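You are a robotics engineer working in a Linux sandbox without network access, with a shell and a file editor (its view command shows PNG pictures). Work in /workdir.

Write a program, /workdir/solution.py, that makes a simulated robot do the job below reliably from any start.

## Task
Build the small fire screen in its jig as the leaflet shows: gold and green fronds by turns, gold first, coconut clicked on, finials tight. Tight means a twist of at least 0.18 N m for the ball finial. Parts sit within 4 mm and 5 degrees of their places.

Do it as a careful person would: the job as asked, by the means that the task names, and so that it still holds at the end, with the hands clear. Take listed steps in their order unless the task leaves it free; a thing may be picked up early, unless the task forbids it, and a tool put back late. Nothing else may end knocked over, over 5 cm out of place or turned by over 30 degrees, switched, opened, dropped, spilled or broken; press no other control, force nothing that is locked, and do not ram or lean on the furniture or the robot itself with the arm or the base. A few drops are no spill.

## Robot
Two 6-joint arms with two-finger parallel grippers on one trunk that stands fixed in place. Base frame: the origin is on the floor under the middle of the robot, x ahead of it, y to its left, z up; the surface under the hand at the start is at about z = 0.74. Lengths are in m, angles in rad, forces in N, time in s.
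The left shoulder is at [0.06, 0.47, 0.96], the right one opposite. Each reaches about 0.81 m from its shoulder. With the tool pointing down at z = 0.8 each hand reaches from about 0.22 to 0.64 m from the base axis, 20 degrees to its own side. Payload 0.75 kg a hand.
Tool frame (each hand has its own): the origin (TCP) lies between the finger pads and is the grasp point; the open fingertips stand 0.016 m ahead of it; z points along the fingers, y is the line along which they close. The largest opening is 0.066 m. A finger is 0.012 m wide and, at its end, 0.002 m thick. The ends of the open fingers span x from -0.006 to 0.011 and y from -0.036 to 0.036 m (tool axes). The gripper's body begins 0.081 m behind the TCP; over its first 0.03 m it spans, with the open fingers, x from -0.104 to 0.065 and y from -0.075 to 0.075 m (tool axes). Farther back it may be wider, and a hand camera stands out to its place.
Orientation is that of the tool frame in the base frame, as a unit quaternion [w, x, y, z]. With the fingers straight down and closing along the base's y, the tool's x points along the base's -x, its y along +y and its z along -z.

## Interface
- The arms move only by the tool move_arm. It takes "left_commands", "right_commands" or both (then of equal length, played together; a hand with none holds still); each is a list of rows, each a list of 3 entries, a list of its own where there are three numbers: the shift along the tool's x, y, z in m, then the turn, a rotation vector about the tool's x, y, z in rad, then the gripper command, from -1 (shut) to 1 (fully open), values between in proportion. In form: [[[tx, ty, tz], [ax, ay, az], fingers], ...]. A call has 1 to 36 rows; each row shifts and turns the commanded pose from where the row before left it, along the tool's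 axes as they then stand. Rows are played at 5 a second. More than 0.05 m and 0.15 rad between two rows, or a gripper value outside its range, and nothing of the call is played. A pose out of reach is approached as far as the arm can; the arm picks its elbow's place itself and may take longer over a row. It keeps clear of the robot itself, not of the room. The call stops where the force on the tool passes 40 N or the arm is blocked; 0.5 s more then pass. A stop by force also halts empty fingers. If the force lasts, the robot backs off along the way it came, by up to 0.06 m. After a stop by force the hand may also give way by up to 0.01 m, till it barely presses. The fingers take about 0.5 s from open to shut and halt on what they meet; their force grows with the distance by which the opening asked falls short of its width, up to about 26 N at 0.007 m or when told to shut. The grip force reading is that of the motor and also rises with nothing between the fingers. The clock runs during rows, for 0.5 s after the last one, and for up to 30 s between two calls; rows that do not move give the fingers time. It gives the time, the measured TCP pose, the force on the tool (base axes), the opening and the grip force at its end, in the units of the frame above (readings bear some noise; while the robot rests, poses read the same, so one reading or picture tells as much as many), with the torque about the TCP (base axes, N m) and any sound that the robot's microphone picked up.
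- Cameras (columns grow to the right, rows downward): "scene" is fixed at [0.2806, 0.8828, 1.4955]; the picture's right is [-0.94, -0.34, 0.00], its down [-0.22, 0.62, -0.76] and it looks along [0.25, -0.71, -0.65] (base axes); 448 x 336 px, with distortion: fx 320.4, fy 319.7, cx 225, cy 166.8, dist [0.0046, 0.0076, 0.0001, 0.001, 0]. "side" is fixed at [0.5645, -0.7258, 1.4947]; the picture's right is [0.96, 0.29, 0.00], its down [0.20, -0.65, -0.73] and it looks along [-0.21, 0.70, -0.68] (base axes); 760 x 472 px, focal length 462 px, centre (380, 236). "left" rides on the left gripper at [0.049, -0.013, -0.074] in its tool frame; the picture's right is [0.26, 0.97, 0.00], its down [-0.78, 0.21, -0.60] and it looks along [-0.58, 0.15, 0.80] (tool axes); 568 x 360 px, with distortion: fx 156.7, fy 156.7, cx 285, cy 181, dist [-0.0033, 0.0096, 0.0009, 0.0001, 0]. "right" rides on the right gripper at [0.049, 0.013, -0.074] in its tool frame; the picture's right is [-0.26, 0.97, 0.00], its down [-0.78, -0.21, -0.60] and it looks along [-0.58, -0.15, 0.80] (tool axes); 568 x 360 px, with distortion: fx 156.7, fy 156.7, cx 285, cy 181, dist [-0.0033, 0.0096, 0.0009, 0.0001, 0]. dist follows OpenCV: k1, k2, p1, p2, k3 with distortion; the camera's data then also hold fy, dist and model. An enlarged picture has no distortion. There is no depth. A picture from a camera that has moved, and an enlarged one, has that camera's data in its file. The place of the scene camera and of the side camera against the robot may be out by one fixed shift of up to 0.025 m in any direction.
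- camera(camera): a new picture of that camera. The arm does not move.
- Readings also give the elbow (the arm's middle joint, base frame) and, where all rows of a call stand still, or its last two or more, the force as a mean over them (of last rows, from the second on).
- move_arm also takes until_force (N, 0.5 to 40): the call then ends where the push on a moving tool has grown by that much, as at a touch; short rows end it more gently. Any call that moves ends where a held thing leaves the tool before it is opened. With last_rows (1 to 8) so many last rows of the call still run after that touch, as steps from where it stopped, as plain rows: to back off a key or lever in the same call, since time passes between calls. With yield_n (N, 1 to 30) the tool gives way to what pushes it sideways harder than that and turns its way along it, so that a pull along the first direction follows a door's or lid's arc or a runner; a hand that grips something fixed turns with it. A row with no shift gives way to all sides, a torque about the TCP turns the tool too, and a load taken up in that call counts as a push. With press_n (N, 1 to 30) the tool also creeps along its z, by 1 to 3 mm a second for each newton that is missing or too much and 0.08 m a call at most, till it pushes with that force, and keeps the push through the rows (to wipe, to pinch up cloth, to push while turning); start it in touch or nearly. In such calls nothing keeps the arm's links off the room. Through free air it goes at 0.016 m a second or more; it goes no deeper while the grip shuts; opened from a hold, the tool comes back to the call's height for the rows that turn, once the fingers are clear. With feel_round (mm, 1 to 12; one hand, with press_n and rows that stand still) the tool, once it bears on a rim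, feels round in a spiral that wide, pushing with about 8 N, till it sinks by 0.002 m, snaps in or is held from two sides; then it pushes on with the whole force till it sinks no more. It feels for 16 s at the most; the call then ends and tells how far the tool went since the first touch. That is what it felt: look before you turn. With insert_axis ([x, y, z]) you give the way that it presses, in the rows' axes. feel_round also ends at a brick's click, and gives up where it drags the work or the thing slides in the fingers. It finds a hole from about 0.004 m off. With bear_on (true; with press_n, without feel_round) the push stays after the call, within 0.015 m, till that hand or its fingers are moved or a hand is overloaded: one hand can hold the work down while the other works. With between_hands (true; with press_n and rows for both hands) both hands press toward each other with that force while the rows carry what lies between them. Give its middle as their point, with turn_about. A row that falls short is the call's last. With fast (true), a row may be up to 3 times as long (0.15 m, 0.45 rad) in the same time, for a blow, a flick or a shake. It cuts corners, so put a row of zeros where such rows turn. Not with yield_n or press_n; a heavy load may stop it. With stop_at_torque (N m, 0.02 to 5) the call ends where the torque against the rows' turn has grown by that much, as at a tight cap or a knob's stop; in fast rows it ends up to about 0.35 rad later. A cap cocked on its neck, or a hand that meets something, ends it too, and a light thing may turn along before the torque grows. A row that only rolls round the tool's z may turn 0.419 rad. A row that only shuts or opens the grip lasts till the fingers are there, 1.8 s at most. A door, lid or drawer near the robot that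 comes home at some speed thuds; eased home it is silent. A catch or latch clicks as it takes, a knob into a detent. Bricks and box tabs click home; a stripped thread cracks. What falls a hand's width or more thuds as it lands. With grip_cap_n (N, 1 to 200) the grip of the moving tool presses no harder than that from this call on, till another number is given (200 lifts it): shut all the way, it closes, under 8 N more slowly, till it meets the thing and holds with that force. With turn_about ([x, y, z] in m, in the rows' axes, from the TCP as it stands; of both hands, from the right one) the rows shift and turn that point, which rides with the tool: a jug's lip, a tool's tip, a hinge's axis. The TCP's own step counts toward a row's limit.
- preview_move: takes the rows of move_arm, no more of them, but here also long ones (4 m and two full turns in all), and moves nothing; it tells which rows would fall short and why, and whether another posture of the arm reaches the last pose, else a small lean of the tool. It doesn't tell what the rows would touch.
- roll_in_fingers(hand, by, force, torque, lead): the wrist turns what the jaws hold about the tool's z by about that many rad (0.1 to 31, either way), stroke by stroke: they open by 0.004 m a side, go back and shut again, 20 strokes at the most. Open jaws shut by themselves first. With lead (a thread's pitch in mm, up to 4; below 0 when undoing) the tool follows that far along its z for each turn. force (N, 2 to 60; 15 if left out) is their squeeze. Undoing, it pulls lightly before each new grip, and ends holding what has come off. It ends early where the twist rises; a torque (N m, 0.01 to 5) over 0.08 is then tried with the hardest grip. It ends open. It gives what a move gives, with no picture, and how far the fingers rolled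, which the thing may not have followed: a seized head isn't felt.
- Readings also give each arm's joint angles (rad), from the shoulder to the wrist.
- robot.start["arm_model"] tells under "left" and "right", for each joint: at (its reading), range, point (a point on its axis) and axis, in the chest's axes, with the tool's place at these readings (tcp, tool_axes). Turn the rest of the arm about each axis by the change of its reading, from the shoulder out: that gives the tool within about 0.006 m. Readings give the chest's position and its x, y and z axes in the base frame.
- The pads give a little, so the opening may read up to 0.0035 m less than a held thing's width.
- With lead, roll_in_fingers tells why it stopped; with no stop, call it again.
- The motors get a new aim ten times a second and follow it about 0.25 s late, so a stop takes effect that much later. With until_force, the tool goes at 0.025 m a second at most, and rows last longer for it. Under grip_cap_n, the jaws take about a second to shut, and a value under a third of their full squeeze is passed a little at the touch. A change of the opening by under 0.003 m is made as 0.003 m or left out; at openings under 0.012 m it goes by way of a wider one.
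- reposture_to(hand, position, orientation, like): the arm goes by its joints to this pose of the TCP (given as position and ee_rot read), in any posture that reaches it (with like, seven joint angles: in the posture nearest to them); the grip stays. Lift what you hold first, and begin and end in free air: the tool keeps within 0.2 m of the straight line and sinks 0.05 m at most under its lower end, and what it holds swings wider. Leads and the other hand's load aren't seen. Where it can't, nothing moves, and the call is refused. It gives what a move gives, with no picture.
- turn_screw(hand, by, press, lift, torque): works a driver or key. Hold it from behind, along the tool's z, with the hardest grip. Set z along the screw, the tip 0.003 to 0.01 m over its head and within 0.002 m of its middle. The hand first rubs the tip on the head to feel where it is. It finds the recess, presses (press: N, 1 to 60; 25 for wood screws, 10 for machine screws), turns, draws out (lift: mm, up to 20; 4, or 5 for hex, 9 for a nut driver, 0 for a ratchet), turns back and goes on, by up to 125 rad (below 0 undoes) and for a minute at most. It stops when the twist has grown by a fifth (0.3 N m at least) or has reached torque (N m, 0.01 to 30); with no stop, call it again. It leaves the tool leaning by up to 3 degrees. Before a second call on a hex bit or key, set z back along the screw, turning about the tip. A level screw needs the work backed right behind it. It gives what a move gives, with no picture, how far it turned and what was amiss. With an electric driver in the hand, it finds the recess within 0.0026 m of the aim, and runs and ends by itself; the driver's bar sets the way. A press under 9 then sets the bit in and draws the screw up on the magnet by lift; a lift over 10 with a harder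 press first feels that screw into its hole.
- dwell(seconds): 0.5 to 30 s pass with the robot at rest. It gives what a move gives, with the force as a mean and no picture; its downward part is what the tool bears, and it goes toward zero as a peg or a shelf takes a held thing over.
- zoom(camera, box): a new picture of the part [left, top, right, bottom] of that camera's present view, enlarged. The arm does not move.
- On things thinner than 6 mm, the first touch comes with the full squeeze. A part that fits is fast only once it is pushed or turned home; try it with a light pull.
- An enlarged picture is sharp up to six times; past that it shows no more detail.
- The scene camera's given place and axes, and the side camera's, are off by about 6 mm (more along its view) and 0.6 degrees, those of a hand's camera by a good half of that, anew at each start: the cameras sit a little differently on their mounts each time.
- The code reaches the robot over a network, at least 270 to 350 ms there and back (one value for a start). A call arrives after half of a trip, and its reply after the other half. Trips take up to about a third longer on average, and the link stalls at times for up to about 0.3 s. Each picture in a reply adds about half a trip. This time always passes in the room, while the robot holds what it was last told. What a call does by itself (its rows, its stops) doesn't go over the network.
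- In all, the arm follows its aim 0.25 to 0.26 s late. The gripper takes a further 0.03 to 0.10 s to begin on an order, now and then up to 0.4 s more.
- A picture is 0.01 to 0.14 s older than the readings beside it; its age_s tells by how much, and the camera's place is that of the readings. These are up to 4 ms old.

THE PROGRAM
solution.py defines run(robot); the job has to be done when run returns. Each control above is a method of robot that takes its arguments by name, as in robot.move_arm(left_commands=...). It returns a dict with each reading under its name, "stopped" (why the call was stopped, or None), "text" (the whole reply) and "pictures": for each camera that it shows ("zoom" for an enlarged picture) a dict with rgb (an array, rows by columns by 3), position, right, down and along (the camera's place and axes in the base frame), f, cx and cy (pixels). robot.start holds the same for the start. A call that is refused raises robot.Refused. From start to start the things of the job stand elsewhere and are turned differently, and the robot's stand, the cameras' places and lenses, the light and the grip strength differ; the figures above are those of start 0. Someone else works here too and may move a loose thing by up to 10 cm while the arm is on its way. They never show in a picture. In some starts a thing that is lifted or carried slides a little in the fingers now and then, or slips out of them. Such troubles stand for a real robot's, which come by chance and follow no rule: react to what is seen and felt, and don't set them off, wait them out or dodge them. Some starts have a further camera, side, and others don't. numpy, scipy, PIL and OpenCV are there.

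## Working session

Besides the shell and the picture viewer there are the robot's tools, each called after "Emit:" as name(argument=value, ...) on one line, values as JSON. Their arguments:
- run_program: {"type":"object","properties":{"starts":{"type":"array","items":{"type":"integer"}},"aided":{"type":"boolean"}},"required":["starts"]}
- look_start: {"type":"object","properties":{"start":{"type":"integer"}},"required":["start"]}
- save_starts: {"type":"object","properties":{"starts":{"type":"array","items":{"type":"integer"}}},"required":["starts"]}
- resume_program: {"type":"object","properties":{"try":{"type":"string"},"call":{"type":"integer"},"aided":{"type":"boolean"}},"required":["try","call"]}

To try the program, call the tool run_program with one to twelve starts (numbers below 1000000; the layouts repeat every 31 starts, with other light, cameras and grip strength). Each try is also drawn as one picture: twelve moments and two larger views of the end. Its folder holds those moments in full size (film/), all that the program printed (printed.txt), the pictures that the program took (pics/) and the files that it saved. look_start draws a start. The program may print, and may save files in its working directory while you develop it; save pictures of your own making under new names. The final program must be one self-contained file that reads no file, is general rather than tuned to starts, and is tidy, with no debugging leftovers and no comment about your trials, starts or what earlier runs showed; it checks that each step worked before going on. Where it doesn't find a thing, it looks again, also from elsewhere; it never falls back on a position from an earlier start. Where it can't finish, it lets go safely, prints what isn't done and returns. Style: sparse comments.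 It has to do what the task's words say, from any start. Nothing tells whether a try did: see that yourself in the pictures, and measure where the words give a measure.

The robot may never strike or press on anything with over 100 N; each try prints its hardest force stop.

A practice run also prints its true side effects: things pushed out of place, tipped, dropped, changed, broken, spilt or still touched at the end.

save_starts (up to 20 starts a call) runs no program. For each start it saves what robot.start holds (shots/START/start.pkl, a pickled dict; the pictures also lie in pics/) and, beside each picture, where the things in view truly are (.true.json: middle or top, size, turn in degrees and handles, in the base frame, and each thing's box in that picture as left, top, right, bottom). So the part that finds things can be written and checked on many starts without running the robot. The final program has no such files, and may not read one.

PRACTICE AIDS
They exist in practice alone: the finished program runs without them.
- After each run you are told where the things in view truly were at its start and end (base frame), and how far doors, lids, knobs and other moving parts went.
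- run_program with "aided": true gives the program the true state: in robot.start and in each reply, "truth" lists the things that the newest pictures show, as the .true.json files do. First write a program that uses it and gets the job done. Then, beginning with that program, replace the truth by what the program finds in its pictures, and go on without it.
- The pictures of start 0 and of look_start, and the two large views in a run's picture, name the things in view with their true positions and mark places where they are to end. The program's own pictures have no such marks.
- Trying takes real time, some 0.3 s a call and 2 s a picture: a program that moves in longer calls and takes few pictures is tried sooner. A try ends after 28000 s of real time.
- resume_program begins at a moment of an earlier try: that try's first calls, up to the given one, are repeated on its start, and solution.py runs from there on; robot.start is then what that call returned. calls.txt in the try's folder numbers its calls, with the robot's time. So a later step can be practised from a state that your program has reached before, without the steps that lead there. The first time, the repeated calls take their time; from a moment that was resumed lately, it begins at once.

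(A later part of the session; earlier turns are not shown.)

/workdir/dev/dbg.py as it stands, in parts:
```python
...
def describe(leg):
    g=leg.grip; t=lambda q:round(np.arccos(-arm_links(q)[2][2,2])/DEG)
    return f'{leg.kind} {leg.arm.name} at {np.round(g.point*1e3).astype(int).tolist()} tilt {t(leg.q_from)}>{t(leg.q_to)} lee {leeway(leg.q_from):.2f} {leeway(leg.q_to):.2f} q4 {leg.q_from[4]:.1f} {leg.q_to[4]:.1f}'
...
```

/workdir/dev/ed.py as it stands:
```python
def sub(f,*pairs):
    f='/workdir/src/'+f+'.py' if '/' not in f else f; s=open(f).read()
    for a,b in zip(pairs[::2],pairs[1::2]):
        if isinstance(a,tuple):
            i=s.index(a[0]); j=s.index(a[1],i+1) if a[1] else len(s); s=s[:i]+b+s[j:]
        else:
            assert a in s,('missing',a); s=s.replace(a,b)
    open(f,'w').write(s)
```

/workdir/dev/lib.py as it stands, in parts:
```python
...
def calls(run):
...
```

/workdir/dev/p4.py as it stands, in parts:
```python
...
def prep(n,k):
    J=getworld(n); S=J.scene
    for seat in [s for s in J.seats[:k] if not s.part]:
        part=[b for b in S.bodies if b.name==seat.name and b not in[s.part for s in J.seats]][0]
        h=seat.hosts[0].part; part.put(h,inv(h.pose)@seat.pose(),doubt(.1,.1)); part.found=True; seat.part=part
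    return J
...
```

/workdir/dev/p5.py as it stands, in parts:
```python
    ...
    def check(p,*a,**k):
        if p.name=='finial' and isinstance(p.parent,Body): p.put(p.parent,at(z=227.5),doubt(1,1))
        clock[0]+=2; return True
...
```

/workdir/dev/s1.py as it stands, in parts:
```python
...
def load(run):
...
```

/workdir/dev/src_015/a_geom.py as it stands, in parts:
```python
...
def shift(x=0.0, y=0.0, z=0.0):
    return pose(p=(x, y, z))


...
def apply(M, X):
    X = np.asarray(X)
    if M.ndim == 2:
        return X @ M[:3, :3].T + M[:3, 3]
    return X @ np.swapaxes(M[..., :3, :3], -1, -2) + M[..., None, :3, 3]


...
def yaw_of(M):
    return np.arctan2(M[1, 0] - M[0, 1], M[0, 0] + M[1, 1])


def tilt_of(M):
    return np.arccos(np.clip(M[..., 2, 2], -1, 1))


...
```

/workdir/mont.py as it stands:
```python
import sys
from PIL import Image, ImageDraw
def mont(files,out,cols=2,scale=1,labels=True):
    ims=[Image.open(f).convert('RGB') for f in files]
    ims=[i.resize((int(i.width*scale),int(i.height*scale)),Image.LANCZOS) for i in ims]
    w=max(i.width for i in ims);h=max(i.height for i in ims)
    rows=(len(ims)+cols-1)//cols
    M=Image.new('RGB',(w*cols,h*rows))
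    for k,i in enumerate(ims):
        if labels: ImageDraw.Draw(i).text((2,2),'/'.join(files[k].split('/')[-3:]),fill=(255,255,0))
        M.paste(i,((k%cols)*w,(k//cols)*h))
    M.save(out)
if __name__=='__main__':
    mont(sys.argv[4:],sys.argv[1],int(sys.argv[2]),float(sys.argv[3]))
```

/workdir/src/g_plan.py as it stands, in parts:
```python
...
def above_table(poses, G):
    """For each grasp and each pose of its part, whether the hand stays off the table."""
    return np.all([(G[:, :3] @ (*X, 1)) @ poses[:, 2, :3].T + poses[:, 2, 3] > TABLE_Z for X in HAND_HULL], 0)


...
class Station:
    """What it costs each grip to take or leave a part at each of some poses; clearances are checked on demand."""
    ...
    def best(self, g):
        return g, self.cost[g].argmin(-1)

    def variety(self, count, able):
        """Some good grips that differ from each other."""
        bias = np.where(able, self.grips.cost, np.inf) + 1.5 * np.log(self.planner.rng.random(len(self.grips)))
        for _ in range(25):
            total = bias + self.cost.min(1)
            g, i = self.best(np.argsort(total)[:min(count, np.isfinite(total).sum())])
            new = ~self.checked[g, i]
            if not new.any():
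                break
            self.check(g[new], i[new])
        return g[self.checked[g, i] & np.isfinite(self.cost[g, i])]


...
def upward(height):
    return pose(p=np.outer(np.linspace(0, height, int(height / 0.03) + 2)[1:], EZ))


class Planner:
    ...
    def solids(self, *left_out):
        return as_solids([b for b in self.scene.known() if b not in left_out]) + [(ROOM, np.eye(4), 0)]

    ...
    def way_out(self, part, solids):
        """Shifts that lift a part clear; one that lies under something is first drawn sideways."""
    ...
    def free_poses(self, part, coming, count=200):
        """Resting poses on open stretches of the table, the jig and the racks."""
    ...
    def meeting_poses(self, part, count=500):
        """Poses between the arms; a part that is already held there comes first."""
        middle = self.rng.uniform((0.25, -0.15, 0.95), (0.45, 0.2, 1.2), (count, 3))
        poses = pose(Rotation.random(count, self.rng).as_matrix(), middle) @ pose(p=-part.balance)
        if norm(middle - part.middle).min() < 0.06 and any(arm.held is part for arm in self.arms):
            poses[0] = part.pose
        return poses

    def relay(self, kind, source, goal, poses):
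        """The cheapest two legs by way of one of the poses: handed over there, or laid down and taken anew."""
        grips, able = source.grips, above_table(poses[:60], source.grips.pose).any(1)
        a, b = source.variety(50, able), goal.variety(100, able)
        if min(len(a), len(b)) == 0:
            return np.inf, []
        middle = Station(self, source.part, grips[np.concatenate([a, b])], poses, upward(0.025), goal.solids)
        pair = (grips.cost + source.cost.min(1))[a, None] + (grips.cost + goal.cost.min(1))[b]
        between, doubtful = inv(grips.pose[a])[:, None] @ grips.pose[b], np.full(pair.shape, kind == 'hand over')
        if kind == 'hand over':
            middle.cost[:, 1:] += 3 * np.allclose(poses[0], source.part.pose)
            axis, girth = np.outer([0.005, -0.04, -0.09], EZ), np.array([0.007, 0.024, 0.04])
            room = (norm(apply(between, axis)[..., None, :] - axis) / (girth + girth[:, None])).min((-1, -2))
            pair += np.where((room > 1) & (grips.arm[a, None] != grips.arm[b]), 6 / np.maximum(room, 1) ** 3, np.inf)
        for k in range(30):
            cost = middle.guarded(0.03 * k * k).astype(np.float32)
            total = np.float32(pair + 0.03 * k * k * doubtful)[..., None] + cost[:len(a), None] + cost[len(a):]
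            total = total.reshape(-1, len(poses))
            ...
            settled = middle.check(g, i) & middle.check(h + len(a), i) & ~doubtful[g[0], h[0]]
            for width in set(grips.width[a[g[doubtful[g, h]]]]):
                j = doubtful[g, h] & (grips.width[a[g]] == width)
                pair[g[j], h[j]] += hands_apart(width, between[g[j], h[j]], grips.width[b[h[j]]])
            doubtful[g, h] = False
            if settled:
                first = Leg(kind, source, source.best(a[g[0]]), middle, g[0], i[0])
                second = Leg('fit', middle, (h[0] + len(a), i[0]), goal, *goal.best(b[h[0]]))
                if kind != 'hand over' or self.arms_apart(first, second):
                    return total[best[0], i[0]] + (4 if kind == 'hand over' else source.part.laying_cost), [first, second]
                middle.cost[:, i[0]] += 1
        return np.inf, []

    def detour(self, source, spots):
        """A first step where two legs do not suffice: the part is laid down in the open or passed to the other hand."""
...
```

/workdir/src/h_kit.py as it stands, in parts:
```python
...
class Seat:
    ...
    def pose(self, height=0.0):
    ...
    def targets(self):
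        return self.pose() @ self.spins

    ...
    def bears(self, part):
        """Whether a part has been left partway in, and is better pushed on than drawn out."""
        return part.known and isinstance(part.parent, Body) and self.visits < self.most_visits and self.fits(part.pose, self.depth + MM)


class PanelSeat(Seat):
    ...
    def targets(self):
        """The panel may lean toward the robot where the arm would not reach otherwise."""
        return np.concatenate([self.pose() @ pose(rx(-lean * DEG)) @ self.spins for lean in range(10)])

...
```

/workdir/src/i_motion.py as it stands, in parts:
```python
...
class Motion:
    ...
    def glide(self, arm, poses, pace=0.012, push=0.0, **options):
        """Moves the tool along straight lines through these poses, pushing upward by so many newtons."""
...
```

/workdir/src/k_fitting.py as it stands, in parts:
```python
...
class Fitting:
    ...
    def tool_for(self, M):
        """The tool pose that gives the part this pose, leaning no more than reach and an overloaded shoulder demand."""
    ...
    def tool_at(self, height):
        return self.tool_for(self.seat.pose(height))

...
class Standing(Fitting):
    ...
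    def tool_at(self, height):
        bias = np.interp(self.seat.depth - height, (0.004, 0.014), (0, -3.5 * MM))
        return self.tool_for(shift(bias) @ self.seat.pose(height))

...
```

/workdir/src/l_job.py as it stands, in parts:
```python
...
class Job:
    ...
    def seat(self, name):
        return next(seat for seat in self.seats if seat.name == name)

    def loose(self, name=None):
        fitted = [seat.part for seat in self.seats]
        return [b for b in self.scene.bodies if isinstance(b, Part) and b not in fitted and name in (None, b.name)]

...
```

```bash
cd /workdir/src; PYTHONPATH=../dev python - <<'E'
from ed import sub
sub('h_kit',"""    def misfit(self, M):""","""    def resumed(self, part):
        \"\"\"Targets and way for a part that is partway in.\"\"\"
        return self.pose() @ pose(rz([yaw_of(inv(self.pose()) @ part.pose)])), self.way()

    def misfit(self, M):""",
"most_visits, strictness = 0, (0.4, 0.8)\n","""most_visits, strictness = np.inf, (0.4, 0.8)

    def resumed(self, part):
        return part.pose[None], upward(4 * MM)
""")
sub('g_plan',("        source, targets = self.source(part, [*self","        for _ in range(40):"),
"""        targets, way = seat.resumed(part) if seat.bears(part) else (seat.targets(), seat.way())
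        source = self.source(part, [*self.solids(part), *coming], not seat.bears(part))
        grips, plans = source.grips, [(np.inf, [])]
        goal = Station(self, part, grips, targets, way, source.solids)
        goal.cost += tilt_of(inv(targets[0]) @ targets) / DEG
""",
("    def source(self, part, solids):","        if held:"),"""    def source(self, part, solids, lifting=True):
        grips = self.grips(part)
        held = grips.taken[0]
        way = self.way_out(part, solids) if lifting and not held else upward(4 * MM)
        source = Station(self, part, grips, part.pose[None], way, solids)
""",
"elif part.cocks and isinstance(part.parent, Body):","elif part.cocks and lifting and isinstance(part.parent, Body):",
("            axis, girth = np.outer(","        for k in range(30):"),"            pair += elbowing(grips[a], grips[b])\n",
"""def hands_apart(width""",'''def elbowing(givers, takers):
    """A rough cost of how close the two hands come, for each pair of grips."""
    axis, girth = np.outer([0.005, -0.04, -0.09], EZ), np.array([0.007, 0.024, 0.04])
    distance = cdist(*(apply(grips.pose, axis).reshape(-1, 3) for grips in (givers, takers)))
    room = (distance.reshape(len(givers), 3, len(takers), 3) / (girth[:, None, None] + girth)).min((1, 3))
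    return np.where((room > 1) & (givers.arm[:, None] != takers.arm), 6 / np.maximum(room, 1) ** 3, np.inf)


def hands_apart(width''',
("    def detour(self","        for leg in legs[1:]"),'''    def detour(self, source, goal, spots):
        """A first step where two legs do not suffice: the part is laid down in the open or passed to the other hand."""
        part, grips = source.part, source.grips
        if np.isfinite(part.laying_cost):
            cost, legs = self.relay('lay down', source, source, spots)
        else:
            anywhere, ends = Station(self, part, grips, self.meeting_poses(part, 20), upward(0.01), source.solids), goal.variety(30, True)
            onward = 3 * elbowing(grips, grips[ends]) + (grips.cost + goal.cost.min(1))[ends]
            anywhere.cost -= np.log(np.exp(-onward).sum(1, keepdims=True) + 1e-30)
            cost, legs = self.relay('hand over', source, anywhere, self.meeting_poses(part))
''',
"return cost + 20, legs","return cost + 15, legs",
"legs = self.detour(self.source(part, self.solids(part)), self.free_poses(part, coming))[1]","source = self.source(part, self.solids(part))\n        legs = self.detour(source, source, self.free_poses(part, coming))[1]",
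"plans.append(self.detour(source, spots))","plans.append(self.detour(source, goal, spots))")
sub('k_fitting',"""        return self.tool_for(shift(bias) @ self.seat.pose(height))
""","""        return self.tool_for(shift(bias) @ self.seat.pose(height))

    def enter(self):
        if self.height < 4 * MM:
            self.motion.glide(self.arm, [self.tool_at(5 * MM)], 0.003, push=2)
        return super().enter()
""")
E
cd ..; time A="32 33 39 42" B="35 40 41" dev/kin frond
```

```text
32 [0.59 0.02] argo:!no grip brings arching gold !!no grip brings arching gold !L>RkLkR(18s) sim 524 cpu 45
33 [0.54 0.01]  sim 369 cpu 17
39 [0.54 0.11] argr:R>LkR(10s) sim 457 cpu 35
42 [0.54 0.11] argr:!no grip brings arching green!!no grip brings arching green!R_!no grip brings arching green!R(20s) upgr:L>R(8s) sim 419 cpu 40
35 [0.59 0.05] argr:!no grip brings arching green!!no grip brings arching green!R_!no grip brings arching green!R>LkR(27s) upgr:R(9s) sim 532 cpu 59
40 [0.54 0.22]  sim 389 cpu 20
41 [0.58 0.11] rigo:!no grip brings rising gold f!!no grip brings rising gold f!!no grip brings rising gold f!!no grip brings rising gold f!!no grip brings rising gold f!L>RkL(36s) upgr:R>L(8s) sim 500 cpu 60
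real	2m20.186s
user	4m28.531s
sys	0m6.454s
```

```bash
cd /workdir/dev; cat > h2.py <<'E'
from p4 import *
n,k=sys.argv[1].split(':'); k=int(k); J=prep(n,k); seat=J.seats[k]; P=J.planner; part=J.loose(seat.name)[0]
src=P.source(part,P.solids(part)); G=src.grips
any_=Station(P,part,G,P.meeting_poses(part,20),upward(.01),src.solids)
g=np.flatnonzero(np.isfinite(any_.cost.min(1))&(G.arm==0)); any_.check(*any_.best(g)); 
g,i=g,any_.checked[g].argmax(1); c=any_.cost[g,i]
key=[(tuple(np.round(G.point[j]*1e3).astype(int).tolist()),round(G.width[j]*1e3)) for j in g]
for u in sorted(set(key)): m=np.array([x==u for x in key]); print(u,m.sum(),np.isfinite(c[m]).sum(),np.median(c[m][np.isfinite(c[m])]))
goal=Station(P,part,G,seat.targets(),seat.way(),src.solids)
for st,nm,cnt in ((src,'src',50),(goal,'goal',100)):
    a=st.variety(cnt,True); print(nm,Counter(('LR'[G.arm[j]],int(abs(G.point[j][1])*1e3),round(G.width[j]*1e3)) for j in a))
for _ in range(4): c,l=P.detour(src,goal,None); print(c,[describe(x) for x in l])
E
python h2.py 41:8 & python h2.py 35:7 > /tmp/o; wait; cat /tmp/o
```

```text
((-12, 76, 28), 5) 240 167 0.29068374308714495
((-11, 64, 26), 5) 240 166 0.2923321691401841
((-11, 64, 26), 25) 480 175 3.358756601941666
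((-9, 53, 22), 5) 240 157 0.3346231519299643
((-9, 53, 22), 28) 480 266 3.359118907924327
((-7, 42, 16), 5) 240 150 0.3326883543913284
((-7, 42, 16), 29) 480 252 2.9018994886730516
((-5, 31, 10), 5) 240 108 0.3195786967563317
((0, 0, 4), 8) 480 311 0.5256635842986432
((0, 0, 7), 21) 1081 513 0.5224465887472405
src Counter()
goal Counter({('L', 64, 5): 22, ('L', 52, 5): 21, ('L', 76, 5): 19, ('L', 41, 5): 17, ('L', 0, 21): 12, ('L', 30, 5): 6, ('R', 0, 21): 3})
inf []
inf []
inf []
inf []
((0, 0, 4), 8) 480 297 0.5137292647596443
((0, 0, 7), 21) 1081 589 0.5032144564041848
((5, -24, 5), 5) 240 61 0.701317109339241
((7, -34, 6), 5) 240 112 0.4469848524945501
((7, -34, 6), 28) 480 336 1.2777389466607834
((8, -48, 4), 5) 240 153 0.3068047748796521
((8, -48, 4), 30) 480 347 1.5240002059415607
((9, -78, -9), 5) 240 147 0.28464275810839934
((9, -64, -1), 5) 240 154 0.29231581337280366
((9, -64, -1), 29) 480 136 3.362411993187026
src Counter({('R', 0, 21): 50})
goal Counter({('R', 48, 5): 26, ('L', 0, 21): 21, ('R', 77, 5): 17, ('R', 63, 5): 16, ('R', 33, 5): 15, ('R', 0, 21): 3})
inf []
inf []
inf []
inf []
```

```bash
cd /workdir/src; PYTHONPATH=../dev python - <<'E'
from ed import sub
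sub('g_plan',"""        a, b = source.variety(50, able), goal.variety(100, able)
""","""        a = source.variety(50, able)
        b = goal.variety(100, able & (np.isin(1 - grips.arm, grips.arm[a]) | (kind == 'lay down')))
""")
E
cd ../dev; python p4.py 41:8 | cut -c1-300 & python h2.py 35:7 | tail -4 > /tmp/o; wait; cat /tmp/o
```

```text
== 41 rising gold frond mid [ 81. 277.  26.] y [ 0.98 -0.21 -0.03] z [0.21 0.97 0.09]
src[ 0.  0. 30.] L reach 281 ok 0 / 281 {'jig': 2, 'socketed rail': 19, 'gold rack': 280, 'upright gold frond': 50, 'panel rack': 1, 'panel': 7, 'foot': 1, 'room': 12}
src[ 0.  0. 30.] R unreachable
goal L reach 1343 ok 543 / 1343 | 2.3 at [0 0 7] z [ 0.12 -0.66 -0.74] lee 0.38 | 2.3 at [0 0 7] z [ 0.23 -0.63 -0.74] lee 0.45 
goal R reach 475 ok 125 / 475 | 2.8 at [0 0 7] z [-0.01  0.95 -0.31] lee 0.20 | 3.2 at [0 0 7] z [ 0.15  0.85 -0.5 ] lee 0.23 
inf []
inf []
inf []
inf []
```

```bash
cd /workdir/dev; python - <<'E'
from lib import *
for n in (41,40):
    t=calls(f'007_start{n}')[0]['r'].get('truth'); print([(x['name'],x['centre'],x['size']) for x in t if 'rising gold' in x['name']] if t else None)
import glob,json
for d in sorted(glob.glob('/workdir/shots/*'),key=lambda s:int(s.split('/')[-1])):
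    T={}
    for f in glob.glob(d+'/pics/*.true.json'):
        j=json.load(open(f)); j=j if isinstance(j,list) else j.get('things',j)
        for x in j:
            if 'frond' in x['name']: T[x['name']]=x['centre'][2]
    odd=[(k,v) for k,v in T.items() if v<.785]
    if odd: print(d,odd)
E
cat > h3.py <<'E'
from p4 import *
import lib
n,k=sys.argv[1].split(':'); k=int(k); J=prep(n,k); seat=J.seats[k]; P=J.planner; part=J.loose(seat.name)[0]
src=P.source(part,P.solids(part)); G=src.grips
goal=Station(P,part,G,seat.targets(),seat.way(),src.solids)
v0=Station.variety
def v(s,c,able): a=v0(s,c,able); print('variety',Counter(('LR'[G.arm[j]],int(abs(G.point[j][1])*1e3),round(G.width[j]*1e3)) for j in a), np.median(s.cost.min(1)[a])); return a
Station.variety=v
h0=lib.hands_apart
def h(*a): r=h0(*a); print(len(r),np.isfinite(r).sum(),end=' | '); return r
lib.hands_apart=h
a0=P.arms_apart
def aa(*a): r=a0(*a); print('arms',r); return r
P.arms_apart=aa
c,l=P.detour(src,goal,None); print(c,[describe(x) for x in l])
E
python h3.py 35:7
```

```text
[('rising gold frond', [0.664, 0.387, 0.768], [0.124, 0.025, 0.041])]
[('rising gold frond', [0.461, 0.526, 0.794], [0.124, 0.025, 0.041])]
/workdir/shots/10 [('rising gold frond', 0.768)]
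/workdir/shots/25 [('rising gold frond', 0.742)]
variety Counter({('L', 0, 21): 14, ('R', 0, 21): 3, ('R', 33, 5): 2, ('R', 77, 5): 1}) 2.5773969518850555
variety Counter({('R', 0, 21): 50}) 2.208364105133201
variety Counter({('L', 0, 21): 87, ('L', 0, 8): 13}) 8.174561642792398
50 0 | 50 0 | 50 1 | inf []
```

```bash
cd /workdir/src; PYTHONPATH=../dev python - <<'E'
from ed import sub
sub('g_plan',("        grips, able = source.grips, above_table(","        if min(len(a), len(b)) == 0:"),
"""        grips, handed = source.grips, kind == 'hand over'
        bar = np.where(above_table(poses[:60], grips.pose).any(1), 0, np.inf)
        a = source.variety(50, bar)
        b = goal.variety(100, soft_least(elbowing(grips, grips[a])) if handed else bar)
""","np.full(pair.shape, kind == 'hand over')\n        if kind == 'hand over':","np.full(pair.shape, handed)\n        if handed:",
"if kind != 'hand over' or self.arms_apart","if not handed or self.arms_apart","(4 if kind == 'hand over' else","(4 if handed else",
"def variety(self, count, able):","def variety(self, count, bias=0):",
"bias = np.where(able, self.grips.cost, np.inf) + 1.5","bias = bias + self.grips.cost + 1.5",
("            anywhere, ends = Station(","            cost, legs = self.relay('hand over', source, anywhere"),
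"""            anywhere, ends = Station(self, part, grips, self.meeting_poses(part, 20), upward(0.01), source.solids), goal.variety(30)
            anywhere.cost += soft_least(elbowing(grips, grips[ends]) + (grips.cost + goal.cost.min(1))[ends])[:, None]
""",
"""    return np.where((room > 1) & (givers.arm[:, None] != takers.arm), 6 / np.maximum(room, 1) ** 3, np.inf)
""","""    cost = 6 / np.maximum(room, 1) ** 3 + 12 * np.exp(-cdist(givers.point, takers.point) / 0.02)
    return np.where((room > 1) & (givers.arm[:, None] != takers.arm), cost, np.inf)


def soft_least(costs):
    return -np.logaddexp.reduce(-costs, axis=1)
""")
E
cd ..; time A="32 33 39 42" B="35 40 41" dev/kin frond; rm -f v/*; python mont.py v/a.png 2 1.6 shots/10/pics/000_scene.png shots/25/pics/000_scene.png; ls runs/007_start41/pics/*.png | head -30 | tr '\n' ' ' | sed 's/runs.007_start41.pics.//g'
```

```text
32 [0.59 0.02] argo:L>RkL(13s) upgr:R(9s) sim 504 cpu 48
33 [0.54 0.01]  sim 431 cpu 24
39 [0.54 0.11] argr:R>LkR(16s) sim 504 cpu 45
42 [0.54 0.11] argr:R>LkR(11s) sim 459 cpu 30
35 [0.59 0.05] argr:R>LkR(16s) sim 507 cpu 50
40 [0.54 0.22] drgr:R>L(8s) argr:R>L(11s) sim 412 cpu 38
41 [0.58 0.11] argr:R>L(8s) rigo:!no grip brings rising gold f!L>R(9s) sim 474 cpu 37
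000_left.png 000_right.png 000_scene.png 000_side.png 003_zoom.png 004_zoom.png 007_zoom.png 008_zoom.png 011_zoom.png 012_zoom.png 014_zoom.png 015_zoom.png 017_zoom.png 018_zoom.png 020_zoom.png 021_zoom.png 
real	2m28.975s
user	3m45.965s
sys	0m6.496s
```

View /workdir/v/a.png

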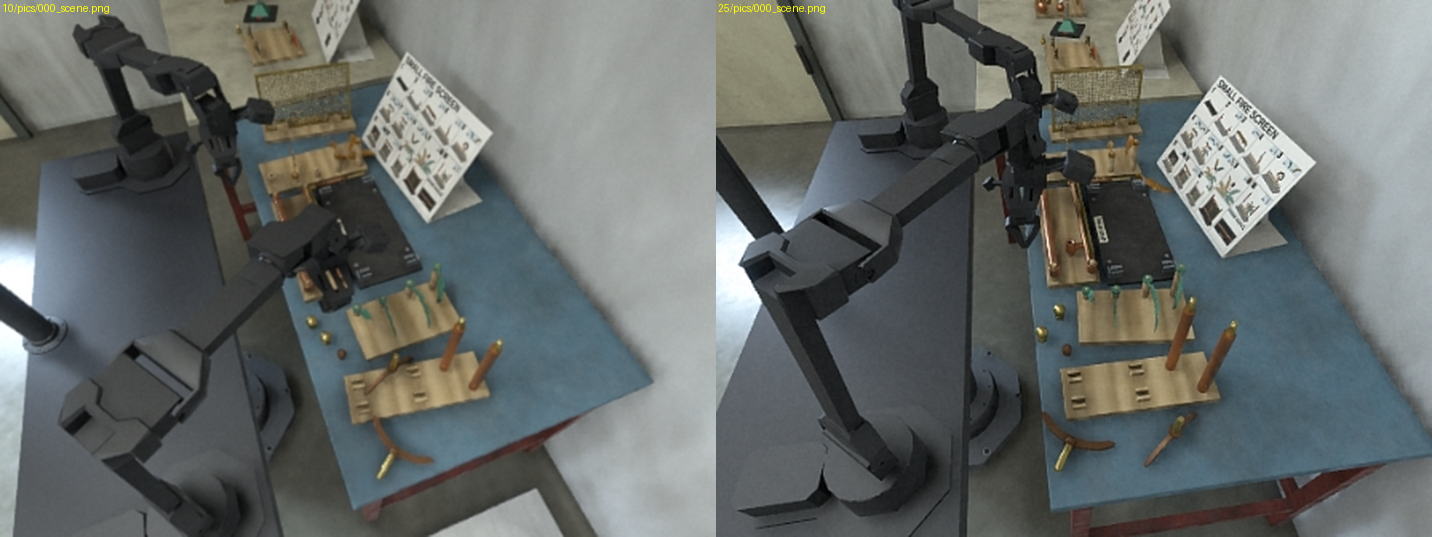

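```bash
cd /workdir; python - <<'E'
import json,glob
for f in glob.glob('shots/25/pics/*.true.json'):
    j=json.load(open(f)); j=j if isinstance(j,list) else j.get('things',j)
    print([ (x['name'],x['centre'],x['size'],x['yaw']) for x in j if 'rising gold' in x['name'] or 'trunk' in x['name']])
E
cat st lr ls_
```

```text
[('palm trunk', [0.546, 0.314, 0.75], [0.052, 0.022, 0.197], 111.0), ('rising gold frond', [0.703, 0.281, 0.742], [0.124, 0.025, 0.041], 152.0)]
[('palm trunk', [0.546, 0.314, 0.75], [0.052, 0.022, 0.197], 111.0), ('rising gold frond', [0.703, 0.281, 0.742], [0.124, 0.025, 0.041], 152.0)]
[('palm trunk', [0.546, 0.314, 0.75], [0.052, 0.022, 0.197], 111.0), ('rising gold frond', [0.703, 0.281, 0.742], [0.124, 0.025, 0.041], 152.0)]
[('palm trunk', [0.546, 0.314, 0.75], [0.052, 0.022, 0.197], 111.0), ('rising gold frond', [0.703, 0.281, 0.742], [0.124, 0.025, 0.041], 152.0)]
#!/bin/bash
# st prefix : one line per run
for d in /workdir/runs/$1*; do echo "${d##*start}: $(grep -c ===== $d/log.txt) $(tail -1 $d/log.txt | cut -c1-110) | $(grep -E 'TROUBLE|REFUSED' $d/log.txt | sed -E 's/^\[([0-9]+) [0-9]+s c[0-9]+\] TROUBLE/\1/; s/ the / /g' | cut -c1-60 | head -${2:-6} | tr '\n' ';')"; done
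#!/bin/bash
# lr run from to [cols]: compact log between call numbers
awk -v a=$2 -v b=$3 '{n=substr($1,2)+0; if(n>=a&&n<=b)print}' /workdir/runs/$1/log.txt | grep -v "] register\|survey {" | sed -E "s/^\[([0-9]+) [0-9]+s c[0-9]+\]/\1/; s/'(.)(cene|ight|eft)',? ?/\1/g; s/'side',? ?/d/; s/ f:[0-9.\/]+//g; s/ +/ /g; s/\[ /[/g; s/ \]/]/g; s/mm//; s/deg//" | cut -c1-${4:-160}
#!/bin/bash
# short log: no host matches, no plain glides/travels
/workdir/lr $1 $2 $3 400 | grep -v "travel\|-- call\|glide 0.0" | sed -E 's/(look.*\] [a-z ]+:[0-9.]+)\/[0-9]+ ([a-z ]+:[0-9.]+).*/\1 \2/; s/ lee [-0-9. ]+q4//g; s/array//g' | cut -c1-${4:-130}
```

```bash
cd /workdir; for d in runs/015*; do f=$(ls -tr $d/look_* | head -1); echo $d $(stat -c '%y' $f | cut -c12-19) $(stat -c '%y' $d/log.txt | cut -c12-19) $(tail -1 $d/log.txt | cut -c1-20) $(ls $d/pics/*.png | wc -l); done; df -h /workdir | tail -1; rm -rf dev/src_016; cp -r src dev/src_016
```

```text
runs/015_start44 04:00:29 04:23:25 [605 896s c127] END 368
runs/015_start45 03:58:24 04:15:36 [464 614s c96] END [ 312
runs/015_start46 03:58:02 05:21:49 [1408 2706s c203] EN 566
runs/015_start47 03:58:28 04:57:01 [1042 1939s c82] END 400
runs/015_start48 03:57:14 04:14:23 [419 598s c93] END [ 249
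runs/015_start49 03:57:34 04:20:02 [501 843s c75] END [ 257
runs/015_start50 03:58:34 04:56:07 [2218 2081s c186] EN 1890
runs/015_start51 03:58:02 04:52:16 [1011 1825s c84] END 370
runs/015_start52 03:58:50 04:35:47 [862 1418s c130] END 388
runs/015_start53 03:57:19 05:01:00 [1108 2030s c91] END 385
/dev/vda        252G  5.4G   76G   7% /
```

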